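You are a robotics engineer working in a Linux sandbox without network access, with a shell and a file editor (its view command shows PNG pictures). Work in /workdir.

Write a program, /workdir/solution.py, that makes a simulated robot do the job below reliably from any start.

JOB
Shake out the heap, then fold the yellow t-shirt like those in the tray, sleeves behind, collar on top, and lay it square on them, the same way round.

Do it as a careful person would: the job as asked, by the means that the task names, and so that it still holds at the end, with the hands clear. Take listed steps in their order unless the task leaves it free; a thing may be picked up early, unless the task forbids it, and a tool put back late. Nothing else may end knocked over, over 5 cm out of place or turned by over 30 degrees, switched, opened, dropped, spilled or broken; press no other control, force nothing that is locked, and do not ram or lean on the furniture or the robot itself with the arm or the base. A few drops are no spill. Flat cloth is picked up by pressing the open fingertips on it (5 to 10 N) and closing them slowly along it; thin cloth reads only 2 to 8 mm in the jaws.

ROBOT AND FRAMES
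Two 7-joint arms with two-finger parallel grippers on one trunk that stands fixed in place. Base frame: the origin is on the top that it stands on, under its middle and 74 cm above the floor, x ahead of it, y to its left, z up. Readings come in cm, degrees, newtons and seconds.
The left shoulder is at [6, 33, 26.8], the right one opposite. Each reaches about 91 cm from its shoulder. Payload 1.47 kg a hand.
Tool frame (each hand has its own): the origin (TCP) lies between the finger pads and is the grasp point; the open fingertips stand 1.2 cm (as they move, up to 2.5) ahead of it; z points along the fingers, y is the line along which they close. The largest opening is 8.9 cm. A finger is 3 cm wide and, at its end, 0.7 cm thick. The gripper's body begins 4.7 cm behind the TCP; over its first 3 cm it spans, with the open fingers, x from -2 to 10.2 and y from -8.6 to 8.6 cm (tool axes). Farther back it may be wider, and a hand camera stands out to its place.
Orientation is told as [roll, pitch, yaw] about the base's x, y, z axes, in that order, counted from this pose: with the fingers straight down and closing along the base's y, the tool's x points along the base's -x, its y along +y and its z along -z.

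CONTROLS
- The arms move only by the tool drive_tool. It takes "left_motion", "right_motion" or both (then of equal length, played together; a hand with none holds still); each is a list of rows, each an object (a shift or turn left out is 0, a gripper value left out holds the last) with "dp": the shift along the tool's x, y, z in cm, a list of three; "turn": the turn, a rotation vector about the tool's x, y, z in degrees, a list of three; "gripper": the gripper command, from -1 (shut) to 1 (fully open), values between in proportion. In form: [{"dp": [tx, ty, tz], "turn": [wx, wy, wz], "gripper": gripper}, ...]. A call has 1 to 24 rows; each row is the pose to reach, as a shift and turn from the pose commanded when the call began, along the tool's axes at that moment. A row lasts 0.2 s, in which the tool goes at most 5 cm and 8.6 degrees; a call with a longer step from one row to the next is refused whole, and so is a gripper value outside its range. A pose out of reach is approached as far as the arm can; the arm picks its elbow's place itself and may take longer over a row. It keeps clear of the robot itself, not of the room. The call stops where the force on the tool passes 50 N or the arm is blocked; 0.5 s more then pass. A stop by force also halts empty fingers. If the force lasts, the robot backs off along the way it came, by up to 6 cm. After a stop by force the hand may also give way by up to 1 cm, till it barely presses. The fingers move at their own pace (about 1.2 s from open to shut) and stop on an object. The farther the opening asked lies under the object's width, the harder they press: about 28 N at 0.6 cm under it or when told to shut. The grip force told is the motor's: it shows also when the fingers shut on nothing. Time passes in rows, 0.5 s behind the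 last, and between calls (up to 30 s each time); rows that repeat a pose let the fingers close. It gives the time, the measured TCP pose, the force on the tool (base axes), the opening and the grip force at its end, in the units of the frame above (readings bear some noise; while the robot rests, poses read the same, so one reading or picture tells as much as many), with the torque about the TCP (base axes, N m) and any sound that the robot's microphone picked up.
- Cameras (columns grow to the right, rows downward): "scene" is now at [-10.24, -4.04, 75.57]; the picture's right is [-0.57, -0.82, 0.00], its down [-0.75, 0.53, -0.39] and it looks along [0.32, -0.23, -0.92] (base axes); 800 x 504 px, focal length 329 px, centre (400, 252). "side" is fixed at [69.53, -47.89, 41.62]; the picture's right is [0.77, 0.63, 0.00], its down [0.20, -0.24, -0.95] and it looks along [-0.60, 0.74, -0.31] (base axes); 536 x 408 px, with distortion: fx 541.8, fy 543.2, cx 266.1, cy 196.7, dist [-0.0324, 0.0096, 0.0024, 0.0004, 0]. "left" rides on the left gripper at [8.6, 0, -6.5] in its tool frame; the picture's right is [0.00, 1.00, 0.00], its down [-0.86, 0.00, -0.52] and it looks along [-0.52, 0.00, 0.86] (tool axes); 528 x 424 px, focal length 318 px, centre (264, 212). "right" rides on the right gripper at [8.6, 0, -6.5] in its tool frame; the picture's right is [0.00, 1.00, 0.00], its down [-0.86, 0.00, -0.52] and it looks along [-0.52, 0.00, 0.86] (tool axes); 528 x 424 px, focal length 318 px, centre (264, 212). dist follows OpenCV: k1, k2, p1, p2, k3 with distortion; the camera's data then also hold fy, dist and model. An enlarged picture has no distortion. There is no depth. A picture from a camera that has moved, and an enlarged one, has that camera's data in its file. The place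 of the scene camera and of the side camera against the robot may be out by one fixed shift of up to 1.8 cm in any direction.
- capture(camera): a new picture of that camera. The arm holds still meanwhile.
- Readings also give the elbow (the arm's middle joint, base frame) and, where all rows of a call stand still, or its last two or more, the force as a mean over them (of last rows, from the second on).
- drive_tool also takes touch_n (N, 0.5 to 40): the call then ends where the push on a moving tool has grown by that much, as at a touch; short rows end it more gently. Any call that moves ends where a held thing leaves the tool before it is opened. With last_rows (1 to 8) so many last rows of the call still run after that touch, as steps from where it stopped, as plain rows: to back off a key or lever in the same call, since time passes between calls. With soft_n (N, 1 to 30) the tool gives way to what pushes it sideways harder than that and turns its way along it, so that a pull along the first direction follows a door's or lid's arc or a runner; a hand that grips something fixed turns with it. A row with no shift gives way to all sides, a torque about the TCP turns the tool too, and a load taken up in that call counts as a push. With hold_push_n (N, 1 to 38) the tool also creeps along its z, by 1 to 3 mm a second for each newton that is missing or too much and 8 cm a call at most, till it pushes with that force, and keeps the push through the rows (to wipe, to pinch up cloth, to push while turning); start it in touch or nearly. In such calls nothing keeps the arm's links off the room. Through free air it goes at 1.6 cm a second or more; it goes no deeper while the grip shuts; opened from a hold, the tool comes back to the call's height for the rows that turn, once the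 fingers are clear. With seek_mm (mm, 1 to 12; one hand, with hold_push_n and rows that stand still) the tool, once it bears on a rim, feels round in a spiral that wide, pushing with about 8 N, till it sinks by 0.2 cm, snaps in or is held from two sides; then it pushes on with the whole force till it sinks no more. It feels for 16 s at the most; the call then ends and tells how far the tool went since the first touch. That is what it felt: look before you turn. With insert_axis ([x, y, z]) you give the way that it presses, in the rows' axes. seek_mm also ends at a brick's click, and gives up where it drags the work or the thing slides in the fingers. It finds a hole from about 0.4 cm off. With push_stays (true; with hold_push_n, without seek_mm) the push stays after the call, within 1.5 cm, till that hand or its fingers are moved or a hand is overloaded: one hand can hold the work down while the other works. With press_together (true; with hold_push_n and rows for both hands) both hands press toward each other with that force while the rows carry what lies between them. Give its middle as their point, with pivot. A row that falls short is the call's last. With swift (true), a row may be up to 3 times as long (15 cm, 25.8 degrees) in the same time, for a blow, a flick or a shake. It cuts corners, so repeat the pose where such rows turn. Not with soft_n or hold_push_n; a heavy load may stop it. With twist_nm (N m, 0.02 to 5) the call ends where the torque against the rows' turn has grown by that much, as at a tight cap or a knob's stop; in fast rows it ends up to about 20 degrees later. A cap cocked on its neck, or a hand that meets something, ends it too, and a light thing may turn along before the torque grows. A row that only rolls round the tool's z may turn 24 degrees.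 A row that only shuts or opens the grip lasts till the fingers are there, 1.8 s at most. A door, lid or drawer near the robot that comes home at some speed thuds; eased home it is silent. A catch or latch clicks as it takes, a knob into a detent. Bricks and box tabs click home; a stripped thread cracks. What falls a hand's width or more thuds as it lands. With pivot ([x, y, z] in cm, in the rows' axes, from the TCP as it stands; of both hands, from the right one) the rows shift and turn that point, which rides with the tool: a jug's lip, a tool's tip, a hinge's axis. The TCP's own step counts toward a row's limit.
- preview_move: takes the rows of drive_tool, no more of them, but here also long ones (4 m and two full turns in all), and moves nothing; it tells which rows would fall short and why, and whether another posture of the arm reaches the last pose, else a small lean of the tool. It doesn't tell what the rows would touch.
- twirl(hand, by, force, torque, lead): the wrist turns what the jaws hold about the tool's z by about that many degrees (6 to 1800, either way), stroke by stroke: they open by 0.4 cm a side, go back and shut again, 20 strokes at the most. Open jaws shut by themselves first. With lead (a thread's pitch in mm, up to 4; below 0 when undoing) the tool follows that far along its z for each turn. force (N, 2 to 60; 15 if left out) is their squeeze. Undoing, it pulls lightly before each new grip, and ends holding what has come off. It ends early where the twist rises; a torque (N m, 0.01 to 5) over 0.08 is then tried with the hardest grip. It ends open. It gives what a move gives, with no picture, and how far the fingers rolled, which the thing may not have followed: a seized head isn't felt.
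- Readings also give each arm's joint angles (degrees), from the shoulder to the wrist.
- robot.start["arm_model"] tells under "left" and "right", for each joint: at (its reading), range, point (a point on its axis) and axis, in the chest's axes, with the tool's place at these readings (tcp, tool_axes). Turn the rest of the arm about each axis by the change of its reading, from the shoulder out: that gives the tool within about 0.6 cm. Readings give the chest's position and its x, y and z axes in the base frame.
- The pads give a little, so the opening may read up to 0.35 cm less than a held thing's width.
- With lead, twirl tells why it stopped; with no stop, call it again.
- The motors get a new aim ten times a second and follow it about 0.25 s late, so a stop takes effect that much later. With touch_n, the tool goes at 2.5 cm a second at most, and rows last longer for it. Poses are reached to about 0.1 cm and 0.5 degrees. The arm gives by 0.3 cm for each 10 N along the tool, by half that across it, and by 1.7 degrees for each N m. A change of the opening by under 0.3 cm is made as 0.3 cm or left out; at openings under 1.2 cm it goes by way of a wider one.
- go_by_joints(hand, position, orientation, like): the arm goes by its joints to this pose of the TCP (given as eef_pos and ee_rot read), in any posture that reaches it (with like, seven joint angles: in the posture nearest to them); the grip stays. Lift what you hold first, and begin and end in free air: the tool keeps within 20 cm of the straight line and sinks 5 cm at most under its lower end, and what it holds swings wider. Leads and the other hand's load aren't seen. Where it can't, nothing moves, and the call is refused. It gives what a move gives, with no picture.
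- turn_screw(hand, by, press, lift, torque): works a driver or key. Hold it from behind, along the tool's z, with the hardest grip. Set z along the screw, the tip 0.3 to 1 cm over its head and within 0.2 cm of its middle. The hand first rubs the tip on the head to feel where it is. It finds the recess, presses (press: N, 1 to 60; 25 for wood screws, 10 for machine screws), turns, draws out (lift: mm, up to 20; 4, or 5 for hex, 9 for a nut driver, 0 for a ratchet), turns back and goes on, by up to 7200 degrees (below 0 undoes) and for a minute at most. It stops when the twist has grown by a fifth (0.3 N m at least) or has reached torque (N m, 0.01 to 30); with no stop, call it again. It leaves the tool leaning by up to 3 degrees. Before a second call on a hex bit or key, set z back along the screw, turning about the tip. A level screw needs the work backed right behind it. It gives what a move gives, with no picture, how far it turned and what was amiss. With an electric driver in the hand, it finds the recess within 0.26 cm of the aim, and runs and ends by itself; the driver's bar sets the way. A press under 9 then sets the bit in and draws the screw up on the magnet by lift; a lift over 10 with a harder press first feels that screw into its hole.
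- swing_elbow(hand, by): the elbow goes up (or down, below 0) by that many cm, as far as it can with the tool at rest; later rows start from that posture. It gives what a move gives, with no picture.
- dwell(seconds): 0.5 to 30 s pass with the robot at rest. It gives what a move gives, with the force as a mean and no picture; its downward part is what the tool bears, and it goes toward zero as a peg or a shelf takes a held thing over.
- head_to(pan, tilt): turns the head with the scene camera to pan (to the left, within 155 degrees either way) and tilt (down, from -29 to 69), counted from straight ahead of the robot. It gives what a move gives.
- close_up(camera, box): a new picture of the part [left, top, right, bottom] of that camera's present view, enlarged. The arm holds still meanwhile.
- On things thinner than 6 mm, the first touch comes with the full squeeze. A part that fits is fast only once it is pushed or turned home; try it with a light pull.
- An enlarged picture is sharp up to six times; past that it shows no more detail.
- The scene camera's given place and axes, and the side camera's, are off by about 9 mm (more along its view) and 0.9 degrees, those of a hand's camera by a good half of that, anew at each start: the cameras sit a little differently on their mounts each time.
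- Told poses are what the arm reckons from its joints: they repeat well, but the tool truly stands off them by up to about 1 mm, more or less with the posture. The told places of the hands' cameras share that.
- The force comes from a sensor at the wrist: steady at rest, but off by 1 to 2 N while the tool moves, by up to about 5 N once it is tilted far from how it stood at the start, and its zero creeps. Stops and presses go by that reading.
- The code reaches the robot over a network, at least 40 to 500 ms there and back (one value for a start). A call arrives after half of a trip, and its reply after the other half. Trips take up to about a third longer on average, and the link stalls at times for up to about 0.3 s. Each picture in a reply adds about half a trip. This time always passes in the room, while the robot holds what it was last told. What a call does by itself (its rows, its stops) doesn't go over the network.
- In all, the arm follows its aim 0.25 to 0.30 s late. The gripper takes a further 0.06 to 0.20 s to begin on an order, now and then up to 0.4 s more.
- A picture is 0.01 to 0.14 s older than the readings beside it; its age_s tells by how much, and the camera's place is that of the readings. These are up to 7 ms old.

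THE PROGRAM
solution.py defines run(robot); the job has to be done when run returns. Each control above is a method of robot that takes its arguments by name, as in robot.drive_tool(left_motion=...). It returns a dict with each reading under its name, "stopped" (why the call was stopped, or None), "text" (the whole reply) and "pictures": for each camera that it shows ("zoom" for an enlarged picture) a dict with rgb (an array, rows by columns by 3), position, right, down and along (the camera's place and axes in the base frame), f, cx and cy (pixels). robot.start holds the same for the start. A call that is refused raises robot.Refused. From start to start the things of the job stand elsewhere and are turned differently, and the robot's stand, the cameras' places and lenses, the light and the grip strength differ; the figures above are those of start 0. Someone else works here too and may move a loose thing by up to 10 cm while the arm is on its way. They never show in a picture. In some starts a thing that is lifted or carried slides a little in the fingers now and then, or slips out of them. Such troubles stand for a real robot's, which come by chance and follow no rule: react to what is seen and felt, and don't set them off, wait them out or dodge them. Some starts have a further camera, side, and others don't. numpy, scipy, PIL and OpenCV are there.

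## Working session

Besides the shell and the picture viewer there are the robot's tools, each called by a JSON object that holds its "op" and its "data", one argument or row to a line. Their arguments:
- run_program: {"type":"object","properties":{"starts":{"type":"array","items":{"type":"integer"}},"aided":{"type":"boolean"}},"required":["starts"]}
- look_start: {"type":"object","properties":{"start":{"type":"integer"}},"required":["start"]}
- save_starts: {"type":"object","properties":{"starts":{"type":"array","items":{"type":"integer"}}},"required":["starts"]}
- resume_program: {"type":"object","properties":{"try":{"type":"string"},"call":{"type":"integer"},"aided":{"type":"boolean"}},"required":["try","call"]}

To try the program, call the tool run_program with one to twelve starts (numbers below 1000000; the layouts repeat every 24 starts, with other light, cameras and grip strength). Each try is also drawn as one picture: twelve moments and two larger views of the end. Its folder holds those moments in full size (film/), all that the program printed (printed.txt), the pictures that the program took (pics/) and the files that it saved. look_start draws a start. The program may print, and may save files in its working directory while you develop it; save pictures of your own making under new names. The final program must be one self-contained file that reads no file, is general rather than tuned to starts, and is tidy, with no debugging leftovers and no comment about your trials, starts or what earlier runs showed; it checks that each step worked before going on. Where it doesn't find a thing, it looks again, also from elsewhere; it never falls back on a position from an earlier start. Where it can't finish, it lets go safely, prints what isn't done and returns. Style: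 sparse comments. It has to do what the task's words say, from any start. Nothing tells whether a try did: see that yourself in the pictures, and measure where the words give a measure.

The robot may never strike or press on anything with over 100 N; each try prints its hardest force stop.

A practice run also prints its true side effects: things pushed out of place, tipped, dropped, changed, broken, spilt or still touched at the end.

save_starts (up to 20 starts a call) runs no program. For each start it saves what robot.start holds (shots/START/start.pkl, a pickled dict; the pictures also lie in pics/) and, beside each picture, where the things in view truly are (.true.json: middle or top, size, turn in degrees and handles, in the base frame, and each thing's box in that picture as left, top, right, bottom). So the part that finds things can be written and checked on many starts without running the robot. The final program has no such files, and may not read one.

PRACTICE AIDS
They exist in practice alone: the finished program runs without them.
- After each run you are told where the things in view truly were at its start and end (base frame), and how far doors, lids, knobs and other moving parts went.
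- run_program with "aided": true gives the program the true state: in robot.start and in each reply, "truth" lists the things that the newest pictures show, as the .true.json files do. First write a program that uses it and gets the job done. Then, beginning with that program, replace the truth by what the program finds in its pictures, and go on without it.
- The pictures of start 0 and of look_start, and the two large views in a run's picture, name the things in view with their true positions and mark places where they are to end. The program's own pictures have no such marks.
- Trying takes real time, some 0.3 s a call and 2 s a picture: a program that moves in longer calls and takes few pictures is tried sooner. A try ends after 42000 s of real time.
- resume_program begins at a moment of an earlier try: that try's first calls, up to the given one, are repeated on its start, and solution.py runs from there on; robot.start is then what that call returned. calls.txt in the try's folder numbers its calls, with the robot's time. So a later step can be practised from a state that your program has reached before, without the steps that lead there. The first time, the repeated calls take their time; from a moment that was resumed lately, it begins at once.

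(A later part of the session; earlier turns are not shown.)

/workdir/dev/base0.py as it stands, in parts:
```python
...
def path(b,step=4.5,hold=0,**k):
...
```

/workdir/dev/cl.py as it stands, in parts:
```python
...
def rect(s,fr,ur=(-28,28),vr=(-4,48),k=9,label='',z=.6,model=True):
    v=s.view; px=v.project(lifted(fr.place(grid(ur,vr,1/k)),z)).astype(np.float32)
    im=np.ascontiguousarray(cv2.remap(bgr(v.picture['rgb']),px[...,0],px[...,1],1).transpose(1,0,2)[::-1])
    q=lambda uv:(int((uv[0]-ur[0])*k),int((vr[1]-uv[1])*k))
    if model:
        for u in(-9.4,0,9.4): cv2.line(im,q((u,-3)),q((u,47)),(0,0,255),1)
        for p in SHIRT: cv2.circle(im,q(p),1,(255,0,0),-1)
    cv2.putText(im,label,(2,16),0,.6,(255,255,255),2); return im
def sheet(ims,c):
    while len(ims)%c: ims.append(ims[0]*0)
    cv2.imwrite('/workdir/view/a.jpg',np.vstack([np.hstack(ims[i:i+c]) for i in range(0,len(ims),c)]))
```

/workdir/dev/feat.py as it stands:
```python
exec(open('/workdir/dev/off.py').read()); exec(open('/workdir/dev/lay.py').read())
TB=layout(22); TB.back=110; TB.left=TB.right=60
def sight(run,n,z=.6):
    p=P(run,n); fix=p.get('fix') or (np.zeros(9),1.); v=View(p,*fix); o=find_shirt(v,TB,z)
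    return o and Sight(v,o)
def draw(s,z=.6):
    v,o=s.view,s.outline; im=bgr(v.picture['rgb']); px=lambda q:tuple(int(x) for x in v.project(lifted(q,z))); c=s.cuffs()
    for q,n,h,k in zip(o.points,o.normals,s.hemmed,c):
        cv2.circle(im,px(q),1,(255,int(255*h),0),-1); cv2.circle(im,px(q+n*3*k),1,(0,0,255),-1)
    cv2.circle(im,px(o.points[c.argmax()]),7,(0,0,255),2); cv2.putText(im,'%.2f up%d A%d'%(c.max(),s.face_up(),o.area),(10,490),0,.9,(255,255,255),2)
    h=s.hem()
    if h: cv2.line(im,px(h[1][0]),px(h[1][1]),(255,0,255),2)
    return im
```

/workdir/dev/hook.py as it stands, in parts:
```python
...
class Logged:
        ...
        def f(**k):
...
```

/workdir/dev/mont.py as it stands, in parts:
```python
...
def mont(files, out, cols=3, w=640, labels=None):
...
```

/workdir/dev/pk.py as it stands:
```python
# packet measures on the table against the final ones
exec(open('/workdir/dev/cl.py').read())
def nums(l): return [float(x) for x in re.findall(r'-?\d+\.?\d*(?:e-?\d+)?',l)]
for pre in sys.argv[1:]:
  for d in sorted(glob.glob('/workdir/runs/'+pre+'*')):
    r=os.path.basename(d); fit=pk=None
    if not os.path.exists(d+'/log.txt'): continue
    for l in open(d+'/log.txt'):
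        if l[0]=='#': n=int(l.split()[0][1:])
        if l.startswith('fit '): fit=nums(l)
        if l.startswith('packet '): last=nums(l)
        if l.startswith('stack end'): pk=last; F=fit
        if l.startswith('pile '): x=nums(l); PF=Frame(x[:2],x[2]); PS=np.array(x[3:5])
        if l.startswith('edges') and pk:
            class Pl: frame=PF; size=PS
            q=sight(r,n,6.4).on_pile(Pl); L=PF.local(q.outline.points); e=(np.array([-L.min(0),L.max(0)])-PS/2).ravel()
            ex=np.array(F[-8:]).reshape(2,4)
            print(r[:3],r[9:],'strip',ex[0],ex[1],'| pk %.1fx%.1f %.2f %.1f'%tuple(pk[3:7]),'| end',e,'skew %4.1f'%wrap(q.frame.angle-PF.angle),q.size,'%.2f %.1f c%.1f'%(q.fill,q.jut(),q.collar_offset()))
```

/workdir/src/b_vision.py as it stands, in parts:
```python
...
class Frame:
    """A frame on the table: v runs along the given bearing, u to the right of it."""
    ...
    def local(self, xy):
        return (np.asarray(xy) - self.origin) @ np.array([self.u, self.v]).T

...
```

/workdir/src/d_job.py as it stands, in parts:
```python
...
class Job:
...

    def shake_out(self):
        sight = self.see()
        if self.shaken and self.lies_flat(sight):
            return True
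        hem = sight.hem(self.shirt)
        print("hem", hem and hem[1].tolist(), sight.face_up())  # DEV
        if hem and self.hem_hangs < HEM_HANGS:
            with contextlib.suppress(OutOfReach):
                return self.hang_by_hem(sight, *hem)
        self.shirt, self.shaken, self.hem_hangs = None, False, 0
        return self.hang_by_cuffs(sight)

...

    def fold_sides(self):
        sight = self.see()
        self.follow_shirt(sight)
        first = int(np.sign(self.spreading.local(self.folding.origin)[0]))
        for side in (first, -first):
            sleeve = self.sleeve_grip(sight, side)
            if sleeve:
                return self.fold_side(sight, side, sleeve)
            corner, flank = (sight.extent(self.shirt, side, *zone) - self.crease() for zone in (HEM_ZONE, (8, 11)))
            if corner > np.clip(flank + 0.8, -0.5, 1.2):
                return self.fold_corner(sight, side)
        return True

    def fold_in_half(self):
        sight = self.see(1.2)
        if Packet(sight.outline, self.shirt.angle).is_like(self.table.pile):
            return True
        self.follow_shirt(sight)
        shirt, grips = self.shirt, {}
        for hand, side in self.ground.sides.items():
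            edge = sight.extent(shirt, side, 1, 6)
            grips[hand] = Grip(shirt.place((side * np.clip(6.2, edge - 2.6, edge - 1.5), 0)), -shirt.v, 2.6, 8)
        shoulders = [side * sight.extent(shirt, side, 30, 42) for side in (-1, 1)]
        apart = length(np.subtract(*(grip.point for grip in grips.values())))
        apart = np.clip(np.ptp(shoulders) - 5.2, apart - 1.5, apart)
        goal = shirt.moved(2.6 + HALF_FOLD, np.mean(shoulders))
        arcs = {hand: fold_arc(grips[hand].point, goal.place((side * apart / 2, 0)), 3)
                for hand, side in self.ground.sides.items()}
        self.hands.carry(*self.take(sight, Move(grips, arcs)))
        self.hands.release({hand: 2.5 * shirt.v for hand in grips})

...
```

```bash
cd /workdir; python3 dev/pk.py 052; for f in runs/052*/log.txt; do echo "== $f"; grep "^STAGE\|Starting\|REJ\|Trying\|TIME\|^hem \|Letting\|^corner" $f | sed 's/^STAGE //; s/^hem None.*/C/; s/^hem \[.*True/Hu/; s/^hem \[.*False/H/; s/shake_out//; s/fold_sides/s/; s/fold_in_half/h/; s/^corner.*/corner/' | cut -c1-70 | tr '\n' ' ' | tr -s ' ' | cut -c1-900; echo; done
```

```text
052 528 strip [8.  8.7 9.2 9.4] [7.8 8.4 8.5 8. ] | pk 18.1x21.3 0.92 0.4 | end [ 0.3  0.1 -0.8 -0.7] skew  3.7 [18.2 22.2] 0.88 0.5 c1.0
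052 528 strip [8.3 8.5 8.7 9.1] [ 8.7  9.6  9.9 10. ] | pk 19.2x22.8 0.91 0.3 | end [ 0.7 -0.8 -0.7 -1.1] skew  3.9 [19.  20.7] 0.88 0.4 c0.2
052 529 strip [8.4 8.8 8.9 9.1] [7.9 8.8 8.9 8.9] | pk 18.5x21.8 0.92 0.4 | end [ 0.8  1.  -1.  -1.1] skew  3.1 [18.7 22.4] 0.85 0.8 c0.2
052 531 strip [8.4 9.  9.2 9.3] [8.8 9.1 9.7 9.9] | pk 19.7x21.6 0.93 0.4 | end [ 0.1 -1.5  0.7  1. ] skew -0.6 [19.8 22.7] 0.89 0.4 c0.5
052 532 strip [7.9 8.7 9.  9.1] [7.1 8.4 9.1 9.2] | pk 18.3x21.3 0.93 0.2 | end [-1.1  0.1  0.7  0.5] skew -1.2 [18.6 23.4] 0.87 0.8 c0.2
052 532 strip [8.4 8.6 8.4 8.2] [8.1 8.8 9.  9.4] | pk 17.9x21.3 0.91 0.2 | end [-0.   0.6 -0.8 -0.9] skew  5.5 [18.1 22.1] 0.86 1.5 c0.2
052 533 strip [8.2 8.5 8.7 8.7] [8.3 9.1 8.8 9.2] | pk 18.2x21.3 0.93 0.2 | end [-1.  -0.3  0.2  0.8] skew  0.8 [18.2 23.4] 0.88 0.5 c0.8
052 533 strip [7.7 8.3 8.3 8.1] [8.1 9.5 9.5 9.6] | pk 19.2x21.8 0.90 0.4 | end [-0.4  1.1  0.2 -0.6] skew  2.9 [18.9 23.3] 0.86 0.8 c0.5
052 537 strip [ 8.3  9.5 10.  10.2] [9.2 9.3 8.6 9. ] | pk 19.4x22.5 0.90 0.4 | end [ 0.3 -1.1  0.2  1.6] skew -0.9 [19.3 23.3] 0.88 0.4 c0.8
052 537 strip [ 8.7  9.7 10.1 10.3] [8.6 8.5 8.6 8.9] | pk 19.7x22.9 0.88 0.4 | end [ 1.6 -0.4 -0.6  1. ] skew  3.0 [19.8 22.9] 0.84 0.7 c1.2
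052 541 strip [8.4 8.9 8.9 8.8] [ 8.5  9.5  9.9 10. ] | pk 19.2x21.4 0.94 0.3 | end [ 1.4  0.8 -0.5 -1. ] skew  4.4 [19.4 22.3] 0.88 0.6 c0.8
052 541 strip [7.4 8.1 8.6 8.8] [8.5 9.2 9.3 9.3] | pk 18.3x21.8 0.92 0.1 | end [ 0.6  0.3 -0.1  1.6] skew  1.6 [19.5 24.3] 0.87 0.7 c0.2
052 545 strip [ 8.5  9.8 10.6 10.6] [8.2 8.8 8.8 8.7] | pk 19.6x22.0 0.88 0.3 | end [ 1.8 -0.2  0.1  0.3] skew  4.3 [20.8 22.4] 0.85 0.8 c0.5
052 547 strip [8.6 9.4 9.9 9.9] [8.4 9.2 9.  8.8] | pk 19.8x21.1 0.90 0.6 | end [-0.4  0.3  0.4 -0.1] skew  1.2 [19.  22.7] 0.88 0.3 c0.5
052 550 strip [ 9.3 10.  10.6 10.7] [ 8.8  9.   9.4 10.1] | pk 20.7x22.8 0.89 0.4 | end [ 1.   0.4  0.6 -0.8] skew -0.5 [20.6 22.6] 0.85 0.8 c0.0
052 574 strip [ 9.6 10.2  9.9  9.8] [8.2 8.9 9.  9.3] | pk 19.5x23.1 0.90 0.3 | end [ 0.8 -0.5 -0.3  0.9] skew  1.5 [19.4 23.7] 0.88 0.7 c0.2
== runs/052_start528/log.txt
survey C H s s s s h h stack pat_down inspect Starting over: forced. clear_pile clear_pile C C H s s s s h h stack pat_down inspect 

== runs/052_start529/log.txt
survey C H s s s s h h stack pat_down inspect Starting over: forced. clear_pile clear_pile C C Hu Hu C H C C C C Hu H TIME 

== runs/052_start531/log.txt
survey C C C H s s s h h stack pat_down inspect Starting over: forced. clear_pile clear_pile C C C Trying again: the cloth is not in the fingers. C C C Hu H H Trying again: the cloth is not in the fingers. C Trying again: the cloth is out of reach. C Trying again: the cloth is out of reach. C C C C TIME 

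== runs/052_start532/log.txt
survey C H s s s s h h stack pat_down inspect Starting over: forced. clear_pile clear_pile C H s s s s h h stack pat_down inspect REJECTED the shirt does not lie square on the pile 

== runs/052_start533/log.txt
survey C H s s s s s h h stack pat_down inspect Starting over: forced. clear_pile clear_pile C H H s s s s corner s h h stack pat_down inspect 

== runs/052_start535/log.txt
survey C H s s s s h Trying again: the cloth is not in the fingers. h Trying again: the cloth is not in the fingers. h Trying again: the cloth is not in the fingers. h Trying again: the cloth is not in the fingers. Starting over: a step failed again and again. clear_pile C Hu Hu H Hu H H Trying again: the way is out of reach. C H H Hu C H Hu C TIME 

== runs/052_start537/log.txt
survey C H s s s h h stack pat_down inspect Starting over: forced. clear_pile clear_pile C Trying again: the cloth is out of reach. C Trying again: the cloth is out of reach. C C Trying again: the cloth is out of reach. C C Trying again: the cloth is out of reach. C Trying again: the cloth is out of reach. C C Trying again: the cloth is out of reach. C H Hu H H s s s h h stack pat_down inspect 

== runs/052_start541/log.txt
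survey C H s s s s h h stack pat_down inspect Starting over: forced. clear_pile clear_pile C C H H C H s s s s corner s h h stack pat_down inspect 

== runs/052_start545/log.txt
survey C H s Trying again: stopped in row 3 (left hand): the held thing left the to s s s s h h stack pat_down inspect Starting over: forced. clear_pile clear_pile C C Hu C Hu C C H C Hu H Trying again: the cloth is out of reach. H H s s s s corner s h Starting over: the shirt has lost its shape. clear_pile C TIME 

== runs/052_start547/log.txt
survey C H s s s s h h stack pat_down inspect Starting over: forced. clear_pile clear_pile C C C C H Hu H Trying again: the cloth is out of reach. H Trying again: the cloth is out of reach. H C H H C TIME 

== runs/052_start550/log.txt
survey C Hu Hu H H H s s s h h stack pat_down inspect Starting over: forced. clear_pile clear_pile C C Trying again: the cloth is not in the fingers. C Trying again: the cloth is not in the fingers. C C C C H TIME 

== runs/052_start574/log.txt
survey C Hu Hu H s s s h h Starting over: the shirt has lost its shape. clear_pile C C H C H Hu Hu s s s h h Starting over: the shirt has lost its shape. clear_pile C C H Hu H s s s h h stack pat_down inspect Starting over: forced. clear_pile clear_pile C TIME 
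```

```bash
cd /workdir; awk '/STAGE fold_in_half/{n++} n>=1&&n<=2' runs/052_start535/log.txt | grep -v "preview_move\|     T " | cut -c1-230 | head -90; grep -n "50 N\|force" runs/052_start535/log.txt | grep -v "^.*force:" | cut -c1-250 | head
```

```text
STAGE fold_in_half
#152 capture [] {'camera': 'scene'} T1432 t None  
#153 close_up [] {'camera': 'scene', 'box': [198, 164, 609, 423]} T1432 t None  
SEE
packet [-42.2  11.9] 169.9164998803102 [20.1 43.2] 0.8545945612813305 2.1972124786933813
fit [-20.8   5.7] 166.93123676926356 0.7660868052564092 2.4271853977406166 [[7.3, 8.5, 9.3, 9.4], [9.4, 9.6, 9.6, 10.3]]
take margin 2.2514297425846763 {'r': array([-22.1,  -0.2,   3. , 256.9,   5.6,  -3.4,   4.8]), 'l': array([ -19.2,   12.2,    3. , -283.1,    5.6,   -3.4,    4.8])}
#155 drive_tool [12] {'swift': True} T1436 t 222.9  
     l [-18.92, 12.27, 13.99] [-8.1, -0.1, -102.7] [0.2, 0.0, -0.1] 4.93 0.1 [ 153  -26  -17  158   -1   42 -145]
     r [-22.01, -0.1, 13.94] [7.8, 0.0, 77.0] [0.0, -0.5, -0.1] 4.84 0.0 [  93   -5   35  139   12   40 -137]
#156 capture [] {'camera': 'scene'} T1437 t None  
#157 drive_tool [1] {'swift': True} T1438 t 224.1  
     l [-19.17, 12.25, 6.49] [-8.1, 0.4, -103.1] [0.6, 0.0, -0.4] 4.93 0.1 [ 158  -11  -21  161    7   25 -152]
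     r [-21.99, -0.06, 6.49] [7.9, 0.0, 77.0] [0.3, -0.9, -0.5] 4.84 0.1 [  93    8   35  142    1   25 -130]
#158 capture [] {'camera': 'scene'} T1439 t None  
#159 drive_tool [2] {'touch_n': 12} T1459 t 227.3  
     l [-19.18, 12.24, 2.98] [-6.0, 1.4, -103.2] [0.0, 0.0, -0.1] 4.93 0.1 [ 160   -2  -20  160   14   20 -157]
     r [-22.02, -0.13, 3.01] [6.7, -1.9, 77.0] [-0.2, -0.5, 0.1] 4.84 0.2 [ 101   14   26  142  -10   19 -121]
#160 drive_tool [8] {'hold_push_n': 6} T1484 t 229.6  
     l [-21.58, 12.82, 2.73] [-5.9, 1.6, -103.1] [0.4, -0.1, 0.0] 0.0 22.9 [ 161    1  -18  157   17   20 -156]
     r [-24.41, 0.42, 2.81] [6.3, -2.4, 77.0] [2.0, -0.9, 6.1] 0.47 2.8 [ 105   17   25  138  -14   20 -116]
Trying again: the cloth is not in the fingers.
#162 drive_tool [6] {} T1508 t 231.7  
     l [-21.68, 12.87, 13.82] [-0.3, -0.2, -102.9] [0.0, 0.0, -0.2] 1.89 0.0 [ 152  -18   -8  151   -3   46 -136]
#164 drive_tool [6] {} T1526 t 233.8  
     r [-24.59, 0.5, 13.61] [0.1, 0.0, 76.7] [0.1, -0.1, -0.2] 2.36 0.1 [ 102    4   31  129   -3   48 -122]
#165 drive_tool [6] {'swift': True} T1528 t 236.2  
     l [-19.99, 26.97, 34.08] [0.2, -0.2, 12.9] [0.2, 0.1, -0.1] 2.79 0.1 [135 -45  20 133  14  91 -17]
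     r [-19.95, -26.88, 34.11] [-0.1, -0.2, -12.8] [0.1, -0.4, 0.0] 2.94 0.0 [109 -54  32 131  26  98 -34]
#166 go_by_joints [] {'hand': 'right'} T1529 t 238.2  
     r [-19.95, -26.93, 33.99] [-0.1, 0.1, -13.0] [0.3, -0.4, 0.2] 2.94 0.2 [162 -42   3 134   2  88  -3]
STAGE fold_in_half
#167 capture [] {'camera': 'scene'} T1530 t None  
#168 close_up [] {'camera': 'scene', 'box': [201, 164, 607, 419]} T1531 t None  
SEE
packet [-42.5  11.9] 169.57175111788325 [20.  42.7] 0.866513834289855 1.9902901084992735
fit [-20.7   5.7] 167.05931000573526 0.9215553922479373 2.5361209036355765 [[7.4, 8.5, 9.3, 9.4], [9.6, 9.7, 9.6, 10.4]]
take margin 1.8396739438947662 {'r': array([-22.2,  -1.1,   2.7,  77.1,   0.6, -27.6,   4.8]), 'l': array([ -19. ,   12.5,    3. , -282.9,    7.8,   -1.8,    4.8])}
#170 drive_tool [12] {'swift': True} T1534 t 242.3  
     l [-19.0, 12.43, 14.0] [-8.2, 0.0, -103.0] [0.1, -0.2, -0.1] 4.84 0.1 [ 156  -26  -20  158   -3   42 -143]
     r [-22.55, -1.06, 13.79] [0.4, 26.9, -102.8] [0.3, -0.5, -0.2] 4.68 0.0 [117  -6  22 144 -39  36  94]
#171 capture [] {'camera': 'scene'} T1534 t None  
#172 drive_tool [1] {'swift': True} T1535 t 243.4  
     l [-19.03, 12.51, 6.42] [-7.7, -0.1, -103.0] [0.5, 0.0, -0.1] 4.84 0.2 [ 160  -12  -24  162    4   25 -149]
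     r [-22.37, -1.1, 6.26] [0.1, 26.8, -102.9] [0.0, -0.1, 0.2] 4.68 0.0 [114   7  23 144 -60  30 113]
#173 capture [] {'camera': 'scene'} T1536 t None  
#174 drive_tool [2] {'touch_n': 12} T1544 t 245.9  
     l [-19.01, 12.5, 2.95] [-8.3, -0.1, -103.0] [0.2, -0.1, -0.2] 4.84 0.1 [ 166   -4  -26  163   18   16 -160]
     r [-22.15, -1.09, 3.0] [-6.1, 26.8, -103.0] [1.6, -2.8, 8.5] 4.71 1.3 [118  12  14 144 -82  21 131]
#175 drive_tool [8] {'hold_push_n': 6} T1559 t 247.6 stopped in row 6 (left hand): the force on the tool passed its limit at 50 N (the readings are from after the stop); the commanded pose is now the measured one 
     l [-19.61, 12.51, 2.73] [-7.4, 0.0, -102.8] [-0.5, 0.6, 1.3] 2.91 0.1 [ 166   -2  -26  161   18   17 -159]
     r [-22.63, -1.18, 3.02] [-6.1, 26.9, -103.0] [0.3, -0.6, -0.1] 1.64 0.0 [118  12  15 144 -82  21 131]
     ! stops so far: 1, the hardest at 50 N
     ! stopped in row 6 (left hand): the force on the tool passed its limit at 50 N (the readings are from after the stop); the commanded pose is now the measured one
#176 drive_tool [1] {} T1574 t 249.0  
     l [-21.24, 13.01, 2.99] [-8.7, 0.0, -102.8] [0.3, 0.0, 0.0] 0.0 22.0 [ 168   -1  -24  160   22   17 -160]
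     r [-24.52, -0.6, 2.86] [-6.2, 26.9, -103.1] [0.0, -0.3, 0.8] 0.0 20.1 [119  14  16 140 -80  23 130]
     ! stops so far: 1, the hardest at 50 N
Trying again: the cloth is not in the fingers.
#178 drive_tool [7] {} T1594 t 251.3  
     l [-21.56, 13.12, 14.13] [0.1, -0.2, -102.7] [0.1, 0.0, -0.1] 1.89 0.0 [ 150  -18   -5  151   -3   47 -136]
     ! stops so far: 1, the hardest at 50 N
#180 drive_tool [6] {} T1609 t 253.6  
     r [-24.53, -0.57, 13.93] [-6.0, 27.4, -103.0] [0.2, -0.1, -0.2] 1.89 0.1 [116  -6  22 145 -43  28  96]
     ! stops so far: 1, the hardest at 50 N
#181 drive_tool [6] {'swift': True} T1611 t 255.6  
     l [-19.93, 26.94, 34.03] [-0.1, 0.3, 12.9] [0.4, 0.1, -0.2] 2.79 0.1 [132 -46  22 133  15  91 -19]
     r [-19.98, -27.08, 34.02] [-0.2, 0.2, -13.2] [0.1, -0.2, -0.6] 3.04 0.1 [153 -42   9 134   6  88  -7]
     ! stops so far: 1, the hardest at 50 N
138:#72 drive_tool [2] {'touch_n': 3.5} T805 t 106.6 stopped in row 2 (right hand): the force on the tool changed by as much as was asked; the commanded pose now lies on the row's line, as far along as the tool got 
141:     ! stopped in row 2 (right hand): the force on the tool changed by as much as was asked; the commanded pose now lies on the row's line, as far along as the tool got
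400:#175 drive_tool [8] {'hold_push_n': 6} T1559 t 247.6 stopped in row 6 (left hand): the force on the tool passed its limit at 50 N (the readings are from after the stop); the commanded pose is now the measured one 
403:     ! stops so far: 1, the hardest at 50 N
404:     ! stopped in row 6 (left hand): the force on the tool passed its limit at 50 N (the readings are from after the stop); the commanded pose is now the measured one
409:     ! stops so far: 1, the hardest at 50 N
415:     ! stops so far: 1, the hardest at 50 N
420:     ! stops so far: 1, the hardest at 50 N
425:     ! stops so far: 1, the hardest at 50 N
437:     ! stops so far: 1, the hardest at 50 N
```

```bash
cd /workdir; grep "^table\|^flat\|^fit\|^side\|^drawn\|^take m\|^widths" runs/052_start535/log.txt | head -30 | cut -c1-220; grep -h "^table" runs/05[012]*/log.txt | sort | uniq -c | awk '{print $7,$8,$9,$10,$11}' | sort | uniq -c; python3 - <<'EOF'
exec(open('/workdir/dev/cl.py').read())
r='052_start535'; ims=[];lab=[]
for l in open('/workdir/runs/'+r+'/log.txt'):
    if l[0]=='#': n=int(l.split()[0][1:])
    if l.startswith('SEE') and 90<n<200 or (l[0]=='#' and n in(158,173)): ims.append(bgr(P(r,n)['rgb'])); lab.append(str(n))
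mont(ims,'/workdir/view/a.jpg',4,480,lab)
EOF
```

```text
table 47.0 84.0 43.0 43.0 place [-21.    7.5] 174.0
take margin 0.6650325380828358 {'r': array([ 23.9,  -8. ,   3.1, -37. ,   2.4,   3.2,   4.3])}
widths [0.25]
take margin 5.474175806284542 {'l': array([ -57.4,    8.4,    3. , -118.1,    0.5,    9.5,    4.3])}
widths [0.37]
take margin 2.2168509524198043 {'r': array([-31.1,   2. ,   3.1,  83. ,   4. ,  -0.5,   4.3]), 'l': array([ -27.9,   28.4,    3. , -277. ,    2.9,   -9.4,    4.3])}
widths [0.25, 0.28]
flat [-20.3  15.6] 173.91392796635537 0.35335921670967874 1.5064216429996937 [19.985357075399865, 20.149630702674642] False
fit [-20.3  15.7] 174.2310745780956 0.35819317352039176 0.9930321522690313 [[15.7, 16.2, 20.0, 19.1], [15.4, 16.1, 20.2, 18.9]]
take margin 2.694995880126953 {'r': array([-53. ,  -1.1,   3.1, 165.1,  -1. ,  -3.9,   3.8]), 'l': array([ -25.4,    0.2,    3.1, -185.8,   -0.4,   -4. ,    4.1])}
widths [0.28, 0.28]
side -1 ['right', 'left'] 8.24965847345036 [-18.   30.6] [-9.5 31.9]
drawn [-8.4  0.2] -4.440027140782206 True
fit [-21.2   6.8] 168.06165342294958 0.40055060059414677 1.3042004801347713 [[8.3, 9.1, 9.6, 9.7], [15.7, 16.0, 21.3, 20.2]]
take margin 4.220658148813981 {'l': array([ -30. ,   25.3,    3.1, -191.9,    0.8,    3.9,    4.1])}
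widths [0.31]
side 1 ['left'] 0 [13.9 12.6] [ 3.1 14. ]
fit [-21.    6.3] 167.43836666891545 0.6381276919784385 2.130526472805369 [[7.8, 8.8, 9.5, 9.6], [8.7, 10.4, 18.1, 17.6]]
take margin 7.091466576842805 {'l': array([ -43.8,   30.3,    3.1, -200.8,    1.4,    3.7,    3.8])}
widths [0.25]
side 1 ['left'] 0 [16.5 27.8] [-1.4 32.4]
fit [-21.    6.3] 167.79270834524658 0.6014950188866891 1.99359738079855 [[7.8, 8.8, 9.4, 9.4], [9.1, 9.4, 9.7, 10.5]]
fit [-20.8   5.7] 166.93123676926356 0.7660868052564092 2.4271853977406166 [[7.3, 8.5, 9.3, 9.4], [9.4, 9.6, 9.6, 10.3]]
take margin 2.2514297425846763 {'r': array([-22.1,  -0.2,   3. , 256.9,   5.6,  -3.4,   4.8]), 'l': array([ -19.2,   12.2,    3. , -283.1,    5.6,   -3.4,    4.8])}
fit [-20.7   5.7] 167.05931000573526 0.9215553922479373 2.5361209036355765 [[7.4, 8.5, 9.3, 9.4], [9.6, 9.7, 9.6, 10.4]]
take margin 1.8396739438947662 {'r': array([-22.2,  -1.1,   2.7,  77.1,   0.6, -27.6,   4.8]), 'l': array([ -19. ,   12.5,    3. , -282.9,    7.8,   -1.8,    4.8])}
fit [-20.6   5.8] 167.18788533902546 0.9799228056150578 2.610717953497717 [[7.3, 8.6, 9.3, 9.4], [9.5, 9.7, 9.6, 10.4]]
take margin 1.6713210739652684 {'r': array([-22.1,  -0.9,   2.7, 257.2,   1.7, -28.4,   4.8]), 'l': array([ -19. ,   12.5,    3. , -102.8,    7.8,   -1.8,    4.8])}
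fit [-20.6   5.9] 167.47812625865856 0.985029448577268 2.7841423770443177 [[7.4, 8.6, 9.3, 9.3], [9.5, 9.6, 9.7, 10.5]]
take margin 2.412590325831502 {'r': array([-21.8,   0.1,   3. , 257.5,   5.6,  -3.3,   4.8]), 'l': array([ -19.1,   12.6,    3. , -282.5,    5.6,   -3.3,    4.8])}
      3 place [-21. 7.5] 174.0 
      1 place [-21. 9.] 174.0 
      1 place [-22.5 12. ] 180.0
      8 place [-24. 7.5] 186.0 
      1 place [-27. 12.] 186.0 
      3 place [-27. 13.5] 198.0 
      3 place [-27. 15.] 198.0 
      5 place [-28.5 10.5] 198.0 
      2 place [-28.5 12. ] 198.0
      1 place [-28.5 9. ] 198.0
      1 place [-30. 10.5] 198.0 
      2 place [22.5 4.5] 0.0 
      4 place [28.5 13.5] -12.0 
      1 place [30. 6.] 0.0 
```

View /workdir/view/a.jpg

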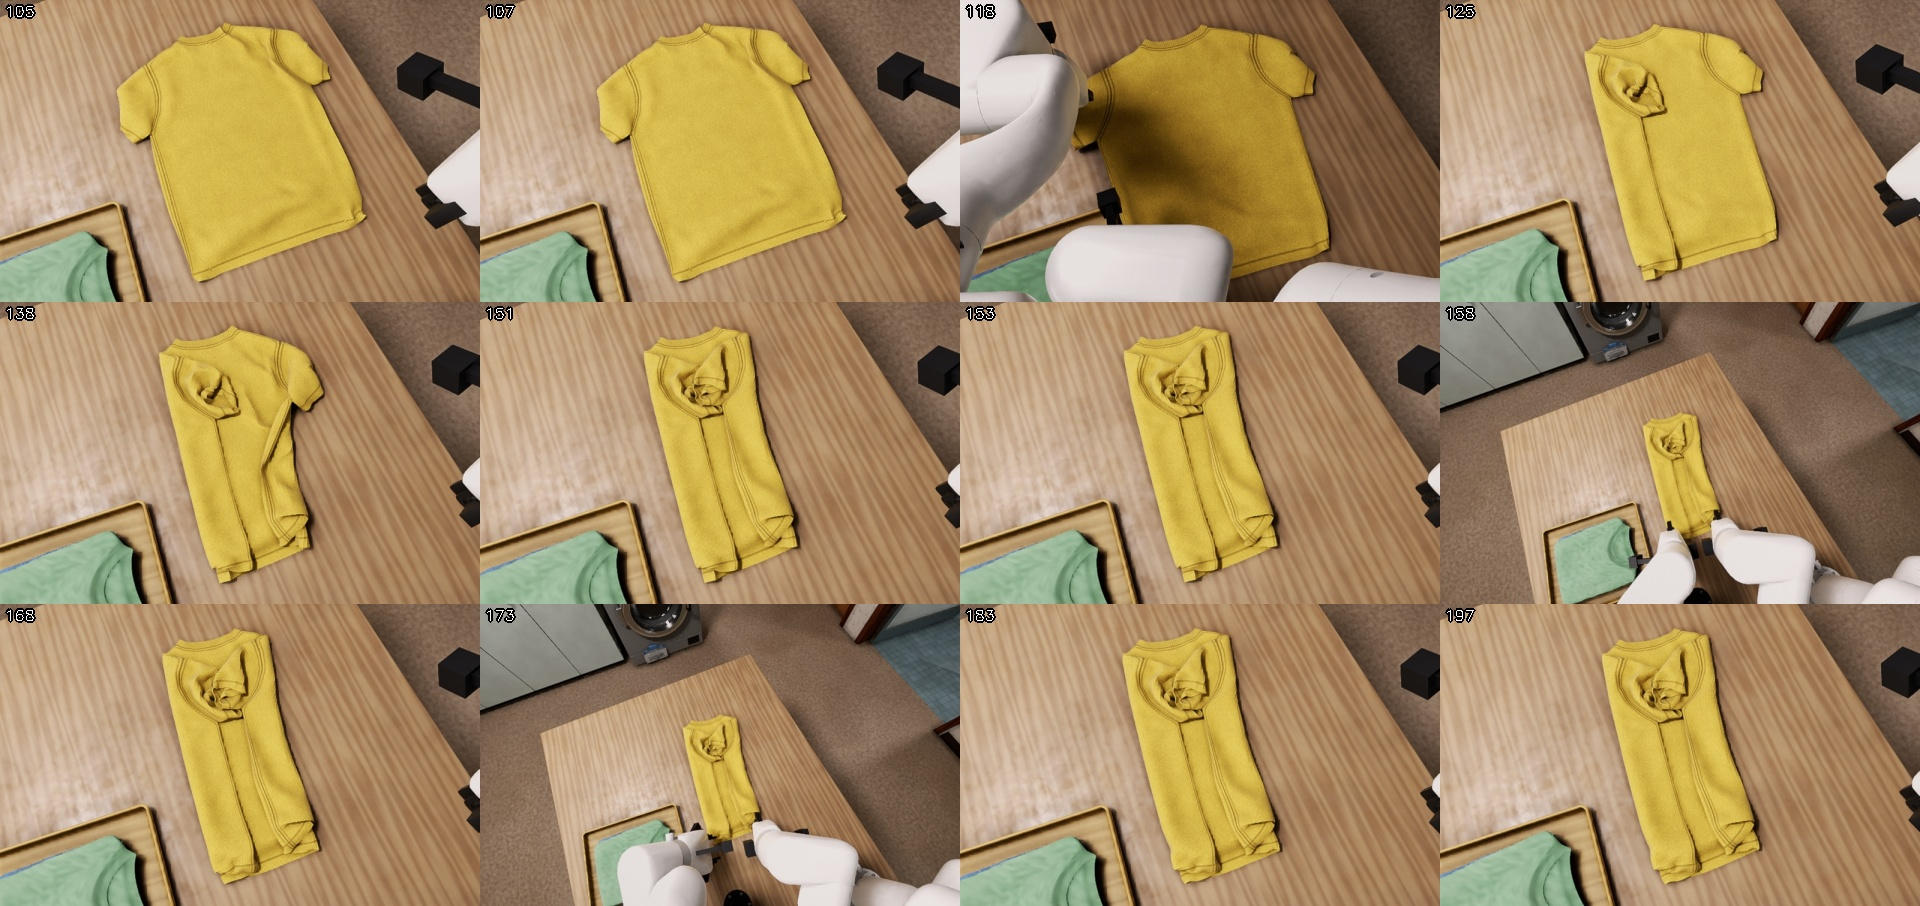

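```bash
cd /workdir; awk '/STAGE fold_in_half/{n++} n>=3&&n<=4' runs/052_start535/log.txt | grep -A2 "touch_n\|hold_push" | cut -c1-200 | head -16; cat > dev/pn.py <<'EOF'
import glob,re,sys,os,numpy as np
np.set_printoptions(precision=1,suppress=True,linewidth=200)
R=[]
for pre in sys.argv[1:]:
  for d in sorted(glob.glob('/workdir/runs/'+pre+'*')):
    if not os.path.exists(d+'/log.txt'): continue
    st='';kind='';prev={}
    for l in open(d+'/log.txt'):
        if l.startswith('STAGE'): st=l.split()[1]
        if l[0]=='#': kind='push' if 'hold_push' in l else ''; n=l.split()[0]; stop='stopped' in l
        m=re.match(r'\s+([lr]) \[([^\]]*)\] \[([^\]]*)\] \[([^\]]*)\] (\S+) \S+ \[([^\]]*)\]',l)
        if m:
            p=np.array(eval(m[2])); f=np.array(eval(m[4])); J=np.array(m[6].split(),int)
            if kind=='push': R.append((os.path.basename(d),n,st,m[1],p,f[2],float(m[5]),J,prev[m[1]],stop))
            prev[m[1]]=(p[2],f[2],J)
print(len(R))
for r in R:
    if r[6]<.06 or r[9] or r[7][3]>154 or r[7][5]<22: print(r[0][:3]+r[0][9:],r[1],r[2][:9],r[3],r[4],'F',r[5],'w',r[6],r[7],'before',*r[8],r[9]*'STOP')
EOF
python3 dev/pn.py 043 045 050 051 052 | head -70
```

```text
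#189 drive_tool [3] {'touch_n': 12} T1625 t 262.4  
     l [-19.0, 12.52, 2.95] [8.0, 0.3, 77.4] [0.5, 0.0, -0.2] 4.77 0.1 [104  -4  39 162  28  18  13]
     r [-22.04, -0.85, 3.03] [7.5, -26.9, 77.3] [1.8, -1.4, 10.4] 4.84 2.0 [144  11 -14 145 -83  14 -48]
--
#190 drive_tool [8] {'hold_push_n': 6} T1643 t 264.7  
     l [-21.37, 13.11, 2.67] [8.1, 0.3, 77.2] [0.3, 0.0, 0.0] 0.0 23.1 [104   0  40 160  22  16  20]
     r [-24.28, -0.76, 3.04] [7.8, -26.8, 77.8] [1.3, -0.8, 1.8] 0.0 20.2 [144  13 -11 142 -79  15 -50]
--
#203 drive_tool [3] {'touch_n': 12} T1698 t 279.7  
     l [-19.16, 12.58, 2.95] [-6.2, 1.9, -102.4] [0.1, 0.2, -0.3] 4.8 0.1 [ 159   -2  -19  160   16   20 -157]
     r [-21.87, 0.12, 2.98] [6.5, -2.3, 77.4] [0.5, -0.2, -0.1] 4.84 0.1 [ 145   13  -14  142   15   19 -140]
--
#204 drive_tool [8] {'hold_push_n': 6} T1719 t 282.1  
     l [-21.31, 13.13, 2.76] [-6.3, 1.8, -102.4] [0.2, -0.2, -0.2] 0.0 22.1 [ 160    0  -17  158   18   20 -156]
     r [-24.26, 0.64, 2.68] [6.6, -2.4, 77.4] [1.1, 0.2, 3.2] 0.25 18.3 [ 146   16  -13  138   15   20 -138]
--
1390
043432 #56 shake_out r [17.7 -9.8  2.9] F 5.4 w 0.32 [ 16 -16  54 167  30  30  80] before 2.99 0.0 [ 10 -13  57 164  24  29  84] 
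043432 #131 fold_side l [-25.4  25.7   2.7] F 6.2 w 0.32 [146  -2  22 160  -9  20  -7] before 3.13 -0.2 [149  -4  23 161  -6  22  -5] 
043432 #159 fold_in_h l [-24.3  17.3   2.9] F 4.3 w 0.44 [ 160    0   -9  157   28   21 -148] before 2.95 0.0 [ 160   -3  -11  161   26   20 -148] 
043433 #58 shake_out r [22.8 -9.8  2.8] F 5.1 w 0.35 [ 10  -8  48 163  15  27  84] before 3.07 0.3 [  6  -5  49 159   8  28  88] 
043433 #184 stack r [-50.   -1.4   3.2] F 7.4 w 0.7 [163  39 -11 104 -39  20  92] before 2.85 6.9 [163  36 -14 110 -42  17  94] 
043434 #57 shake_out r [22.8 -9.7  2.8] F 5.0 w 0.28 [ 10  -8  47 163  14  27  82] before 3.08 0.2 [  7  -4  48 159   8  28  85] 
043436 #55 shake_out r [22.9 -9.7  2.8] F 4.7 w 0.23 [  9  -8  48 162  14  27  81] before 3.12 0.1 [  7  -4  49 159   7  28  86] 
043436 #159 fold_in_h l [-29.9  18.6   2.9] F 3.4 w 0.44 [ 141    7   15  150   26   20 -128] before 2.97 0.5 [ 141    3   15  154   29   20 -132] 
043436 #159 fold_in_h r [-28.    6.1   3. ] F 4.0 w 0.36 [ 144   23  -12  128   21   18 -165] before 2.93 -0.1 [ 142   22  -12  131   22   18 -169] 
043437 #55 shake_out r [23.  -9.8  2.8] F 4.2 w 0.29 [  9  -8  48 162  14  27  83] before 3.05 0.2 [  6  -4  49 159   8  28  88] 
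043437 #110 shake_out l [-28.6  30.1   2.8] F 4.1 w 0.39 [137   2  39 156 -30  21 -61] before 3.07 0.3 [139  -3  39 161 -21  20 -68] 
043437 #110 shake_out r [-25.4   2.7   2.7] F 6.8 w 0.29 [126  18   4 134  -4  20  38] before 3.08 0.1 [125  16   4 137  -3  20  35] 
043437 #127 shake_out l [-27.9  29.4   2.9] F 5.4 w 0.39 [ 156    2   13  155   41   27 -133] before 2.91 0.0 [ 156   -2   12  159   44   27 -136] 
043437 #127 shake_out r [-25.8   2.8   2.7] F 4.3 w 0.29 [125  19   6 134  -6  20  41] before 2.98 0.2 [122  16   6 136  -5  20  38] 
043437 #143 shake_out l [-27.7  30.1   2.8] F 4.3 w 0.44 [135   0  41 158 -28  20 -62] before 3.04 0.3 [138  -5  40 162 -20  19 -67] 
043437 #143 shake_out r [-25.3   2.4   2.7] F 4.8 w 0.31 [126  18   5 135  -4  20  38] before 2.96 -0.2 [124  16   5 138  -3  20  34] 
043439 #55 shake_out r [22.7 -9.6  2.8] F 5.1 w 0.22 [ 11  -8  47 163  14  26  80] before 3.04 0.4 [  8  -4  48 159   7  28  85] 
043439 #94 shake_out l [-26.7  25.6   2.8] F 3.9 w 0.3 [ 156    1    8  155   22   26 -137] before 3.04 -0.1 [ 156   -2    7  159   23   26 -140] 
043439 #160 fold_in_h l [-23.1  13.4   2.8] F 5.7 w 0.48 [ 160    2  -13  156   17   18 -146] before 2.98 0.0 [ 159   -2  -16  160   14   18 -147] 
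043440 #57 shake_out r [22.9 -9.9  2.8] F 4.7 w 0.36 [  9  -8  48 163  15  27  82] before 3.01 -0.4 [  6  -4  49 159   7  28  87] 
043445 #55 shake_out r [22.7 -9.7  2.8] F 4.2 w 0.29 [ 10  -8  48 163  14  27  80] before 3.02 0.3 [  7  -4  49 159   7  28  85] 
043445 #159 fold_in_h l [-31.6  15.    2.9] F 5.1 w 0.4 [ 152   10    2  145   18   20 -120] before 2.96 0.7 [ 152    7    1  150   19   18 -122] 
043445 #159 fold_in_h r [-28.7   2.9   3. ] F 4.1 w 0.5 [ 140   20   -5  132   15   18 -162] before 2.95 0.2 [ 138   19   -6  134   16   17 -166] 
043447 #55 shake_out r [23.  -9.9  2.8] F 4.5 w 0.32 [  9  -8  48 163  15  27  83] before 3.08 0.1 [  6  -5  49 159   8  28  88] 
043447 #159 fold_in_h r [-26.6   0.3   3. ] F 7.7 w 0.65 [ 151   17  -15  136   -9   21 -120] before 2.98 -0.2 [ 151   15  -17  140  -10   20 -122] 
043451 #55 shake_out r [27.8 -9.6  2.8] F 4.6 w 0.25 [  9  -1  39 157   0  27  84] before 3.03 0.1 [  9   3  38 153  -5  29  88] 
043451 #162 fold_in_h l [-31.9  16.4   3. ] F 5.1 w 0.47 [ 151   10    4  145   27   20 -124] before 2.89 0.5 [ 151    7    4  149   30   20 -127] 
043451 #162 fold_in_h r [-28.9   4.2   3. ] F 7.4 w 0.47 [ 146   22  -11  131    0   15 -150] before 2.93 0.3 [ 144   20  -12  134    1   14 -153] 
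043453 #55 shake_out r [ 23.1 -10.    2.8] F 5.2 w 0.4 [  9  -8  47 163  14  27  84] before 2.99 0.5 [  6  -4  48 159   7  28  89] 
043453 #159 fold_in_h l [-28.8  16.2   3. ] F 3.6 w 0.49 [ 158    7   -4  149   29   21 -134] before 2.96 0.5 [ 158    4   -5  154   30   20 -136] 
043453 #159 fold_in_h r [-26.9   3.4   2.9] F 5.2 w 0.4 [ 141   20   -8  133   18   18 -162] before 2.97 0.3 [ 140   18   -9  136   19   17 -166] 
043455 #62 shake_out r [22.9 -9.8  2.8] F 5.0 w 0.23 [  9  -8  48 163  14  28  83] before 3.07 0.0 [  6  -4  49 158   7  29  88] 
045456 #54 shake_out r [ 18.  -10.    2.8] F 5.1 w 0.41 [ 16 -16  54 167  30  30  81] before 3.02 0.0 [ 11 -12  56 164  23  29  84] 
045456 #172 fold_in_h l [-29.3  20.1   3. ] F 4.9 w 0.48 [ 157    5    2  152   32   19 -131] before 2.94 -0.3 [ 157    2    1  156   33   19 -133] 
045456 #172 fold_in_h r [-27.2   7.5   2.9] F 4.2 w 0.72 [ 128   23    1  128    7   17 -157] before 2.96 0.9 [ 126   22    1  130    8   16 -160] 
045457 #54 shake_out r [22.8 -9.8  2.8] F 4.9 w 0.41 [ 10  -8  47 163  14  27  80] before 3.05 0.4 [  7  -4  48 159   6  28  85] 
045457 #157 fold_in_h l [-27.2  14.    3. ] F 5.7 w 0.56 [ 151    6   -2  151   25   20 -137] before 2.94 0.9 [ 151    3   -2  155   27   19 -140] 
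045458 #55 shake_out r [ 22.9 -10.    2.8] F 6.0 w 0.27 [  9  -8  48 163  14  28  83] before 3.09 0.3 [  6  -4  48 159   8  28  87] 
045458 #171 fold_in_h l [-31.2  13.    2.9] F 7.0 w 0.51 [ 153   11   -2  143   20   20 -124] before 2.97 -0.1 [ 153    8   -3  148   21   19 -126] 
045458 #171 fold_in_h r [-28.3   0.9   2.9] F 4.4 w 0.43 [ 140   19   -5  133   15   20 -162] before 2.88 0.8 [ 139   17   -6  136   16   20 -164] 
045460 #55 shake_out r [22.8 -9.6  2.9] F 5.2 w 0.23 [ 10  -8  47 162  13  28  80] before 3.11 0.0 [  8  -4  48 159   6  28  85] 
045461 #55 shake_out r [23.  -9.8  2.8] F 5.2 w 0.24 [ 10  -8  47 163  14  27  83] before 3.06 0.0 [  7  -4  48 158   7  28  87] 
045463 #55 shake_out r [22.9 -9.8  2.8] F 5.0 w 0.37 [ 10  -8  47 163  15  27  82] before 3.11 0.4 [  7  -5  49 159   8  28  87] 
045463 #94 shake_out l [-27.6  27.    2.8] F 5.3 w 0.28 [ 154    2   13  155   22   24 -132] before 3.05 -0.2 [ 154   -2   12  159   24   24 -136] 
045464 #53 shake_out r [22.8 -9.7  2.8] F 4.8 w 0.32 [  9  -8  48 163  14  27  82] before 2.94 0.1 [  6  -4  49 159   7  28  87] 
045464 #156 fold_in_h l [-27.1  13.4   2.9] F 4.6 w 0.56 [ 147    7    1  150   26   20 -139] before 2.93 0.3 [ 147    3    0  154   26   20 -141] 
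045469 #56 shake_out r [22.8 -9.7  2.8] F 5.2 w 0.22 [ 10  -8  47 163  13  27  81] before 2.98 0.1 [  7  -4  49 159   6  28  86] 
045469 #160 fold_in_h l [-32.6  14.5   3. ] F 5.1 w 0.41 [ 142   12   10  143   23   20 -121] before 2.94 0.0 [ 142    8   10  148   26   19 -124] 
045469 #160 fold_in_h r [-29.    2.5   3. ] F 6.7 w 0.52 [ 146   20  -10  133   -4   15 -147] before 3.05 -0.1 [ 146   19  -12  136    0   14 -152] 
045471 #55 shake_out r [22.9 -9.8  2.8] F 4.9 w 0.37 [ 10  -8  48 163  15  27  83] before 3.04 0.3 [  6  -4  49 159   7  28  88] 
045471 #193 fold_in_h r [-27.1  -0.1   2.9] F 8.1 w 0.33 [ 153   18  -16  135   -7   21 -125] before 2.97 0.3 [ 152   15  -17  139   -7   20 -127] 
045471 #213 stack r [-51.4   0.4   3.2] F 6.0 w 0.78 [164  42 -13  99 -33  21  88] before 2.9 3.8 [164  39 -15 106 -35  18  89] 
045475 #54 shake_out r [27.8 -9.7  2.8] F 6.0 w 0.25 [  8   0  39 157   0  28  84] before 3.03 0.1 [  8   3  39 153  -5  29  88] 
045475 #159 fold_in_h r [-27.7   5.8   3. ] F 5.7 w 0.47 [ 139   22   -7  130   -2   17 -155] before 2.86 1.9 [ 136   21   -7  132   -1   15 -158] 
045477 #56 shake_out r [22.7 -9.8  2.8] F 3.2 w 0.36 [  9  -8  48 163  14  28  82] before 3.05 0.2 [  6  -4  49 158   7  29  87] 
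045477 #160 fold_in_h l [-31.1  15.4   3. ] F 3.8 w 0.29 [ 139   10   14  146   20   20 -124] before 3.03 0.8 [ 139    7   14  150   23   19 -128] 
045477 #160 fold_in_h r [-28.6   2.3   2.9] F 4.7 w 0.48 [ 142   20   -7  133   14   17 -159] before 2.93 0.2 [ 140   18   -7  136   16   16 -163] 
045479 #55 shake_out r [22.8 -9.8  2.8] F 5.5 w 0.24 [ 10  -8  47 163  15  27  83] before 3.04 0.0 [  6  -4  49 159   7  28  88] 
050480 #55 shake_out r [17.9 -9.8  2.8] F 4.9 w 0.39 [ 16 -16  54 167  30  30  81] before 3.04 0.0 [ 11 -13  56 164  24  30  84] 
050480 #160 fold_in_h l [-24.7  17.6   2.9] F 3.2 w 0.39 [ 163    1  -10  157   29   20 -146] before 2.93 0.1 [ 162   -3  -12  161   28   20 -147] 
050481 #58 shake_out r [23.1 -9.9  2.8] F 5.0 w 0.26 [ 10  -8  47 162  14  27  82] before 2.98 -0.3 [  7  -4  48 159   8  28  86] 
050482 #55 shake_out r [22.9 -9.8  2.8] F 4.1 w 0.36 [ 10  -8  47 163  14  27  83] before 2.96 0.3 [  7  -4  48 159   7  28  87] 
050482 #157 fold_in_h l [-31.8  13.3   2.9] F 5.1 w 0.55 [ 136   12   15  143    9   19 -112] before 2.96 0.0 [ 135    8   16  148   13   18 -116] 
050484 #54 shake_out r [22.9 -9.8  2.8] F 4.6 w 0.4 [ 10  -8  48 163  14  27  82] before 2.92 -0.3 [  6  -4  49 159   7  28  88] 
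050484 #248 stack r [-51.5  -0.1   3.2] F 6.7 w 0.77 [155  41  -5 100  -6  20  44] before 2.92 2.8 [152  39  -4 104  -6  18  41] 
050485 #55 shake_out r [22.9 -9.8  2.8] F 4.7 w 0.36 [ 10  -8  48 162  13  28  82] before 3.06 0.3 [  6  -4  49 159   6  28  87] 
050485 #160 fold_in_h l [-27.1  12.6   2.9] F 5.6 w 0.48 [ 147    7    0  149   25   21 -141] before 2.98 0.1 [ 147    4   -1  153   26   21 -143] 
050487 #55 shake_out r [22.6 -9.6  2.8] F 3.8 w 0.36 [ 11  -8  47 163  14  28  80] before 3.12 0.6 [  8  -4  48 159   7  28  85] 
050487 #160 fold_in_h l [-23.5  13.7   2.9] F 6.8 w 0.44 [ 164    2  -17  156   17   19 -146] before 2.99 0.0 [ 163   -2  -19  160   14   18 -147] Traceback (most recent call last):
  File "/workdir/dev/pn.py", line 18, in <module>
    if r[6]<.06 or r[9] or r[7][3]>154 or r[7][5]<22: print(r[0][:3]+r[0][9:],r[1],r[2][:9],r[3],r[4],'F',r[5],'w',r[6],r[7],'before',*r[8],r[9]*'STOP')
                                                      ~~~~~^^^^^^^^^^^^^^^^^^^^^^^^^^^^^^^^^^^^^^^^^^^^^^^^^^^^^^^^^^^^^^^^^^^^^^^^^^^^^^^^^^^^^^^^^^^^^
BrokenPipeError: [Errno 32] Broken pipe
```

```bash
cd /workdir; cat > dev/hm.py <<'EOF'
# the hem's edge at the half fold's grips
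exec(open('/workdir/dev/cl.py').read())
def nums(l): return [float(x) for x in re.findall(r'-?\d+\.?\d*(?:e-?\d+)?',l)]
R=[]
for pre in sys.argv[1:]:
  for d in sorted(glob.glob('/workdir/runs/'+pre+'*')):
    r=os.path.basename(d); st='';last=''
    if not os.path.exists(d+'/log.txt'): continue
    for l in open(d+'/log.txt'):
        if l[0]=='#': n=int(l.split()[0][1:])
        if l.startswith('STAGE'): last,st=st,l.split()[1]
        if l.startswith('fit ') and st=='fold_in_half' and last!=st:
            x=nums(l); fr=Frame(x[:2],x[2]); s=sight(r,n,1.2); L=fr.local(s.outline.points)
            e=[L[(abs(L[:,0]-u)<1)&(L[:,1]<10),1].mean() for u in(-6.2,6.2)]; R.append((max(e),e,r,n,s,fr))
R.sort(key=lambda x:-x[0]); print(len(R)); print(np.array([x[1] for x in R]).T)
sheet([rect(x[4],x[5],(-16,16),(-5,47),7,'%s:%d %.1f %.1f'%(x[2][:3]+x[2][9:],x[3],*x[1]),z=1.2) for x in R[:16]],8)
EOF
python3 dev/hm.py 050 051 052
```

```text
49
[[ 3.3 -0.   1.9 -0.2  1.3  0.7  0.2  0.7 -0.1  0.1  0.1  0.4  0.2  0.2  0.1  0.1  0.1 -0.   0.2  0.3  0.   0.2  0.3  0.3  0.1  0.3  0.3  0.1  0.1  0.3  0.1  0.3 -0.   0.2  0.1  0.1  0.2  0.1  0.1
   0.2  0.1  0.1  0.1 -0.  -0.2  0.1  0.1  0.1  0. ]
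 [ 5.   3.1  2.1  1.4  1.3  1.   0.7  0.2  0.6  0.5  0.5  0.1  0.4  0.4  0.4  0.4  0.4  0.4  0.4  0.3  0.3  0.3  0.3  0.   0.3  0.1  0.1  0.3  0.3  0.2  0.3 -0.1  0.3  0.2  0.2  0.2  0.2  0.2  0.2
   0.   0.2  0.2  0.2  0.2  0.1  0.1  0.1  0.1  0. ]]
```

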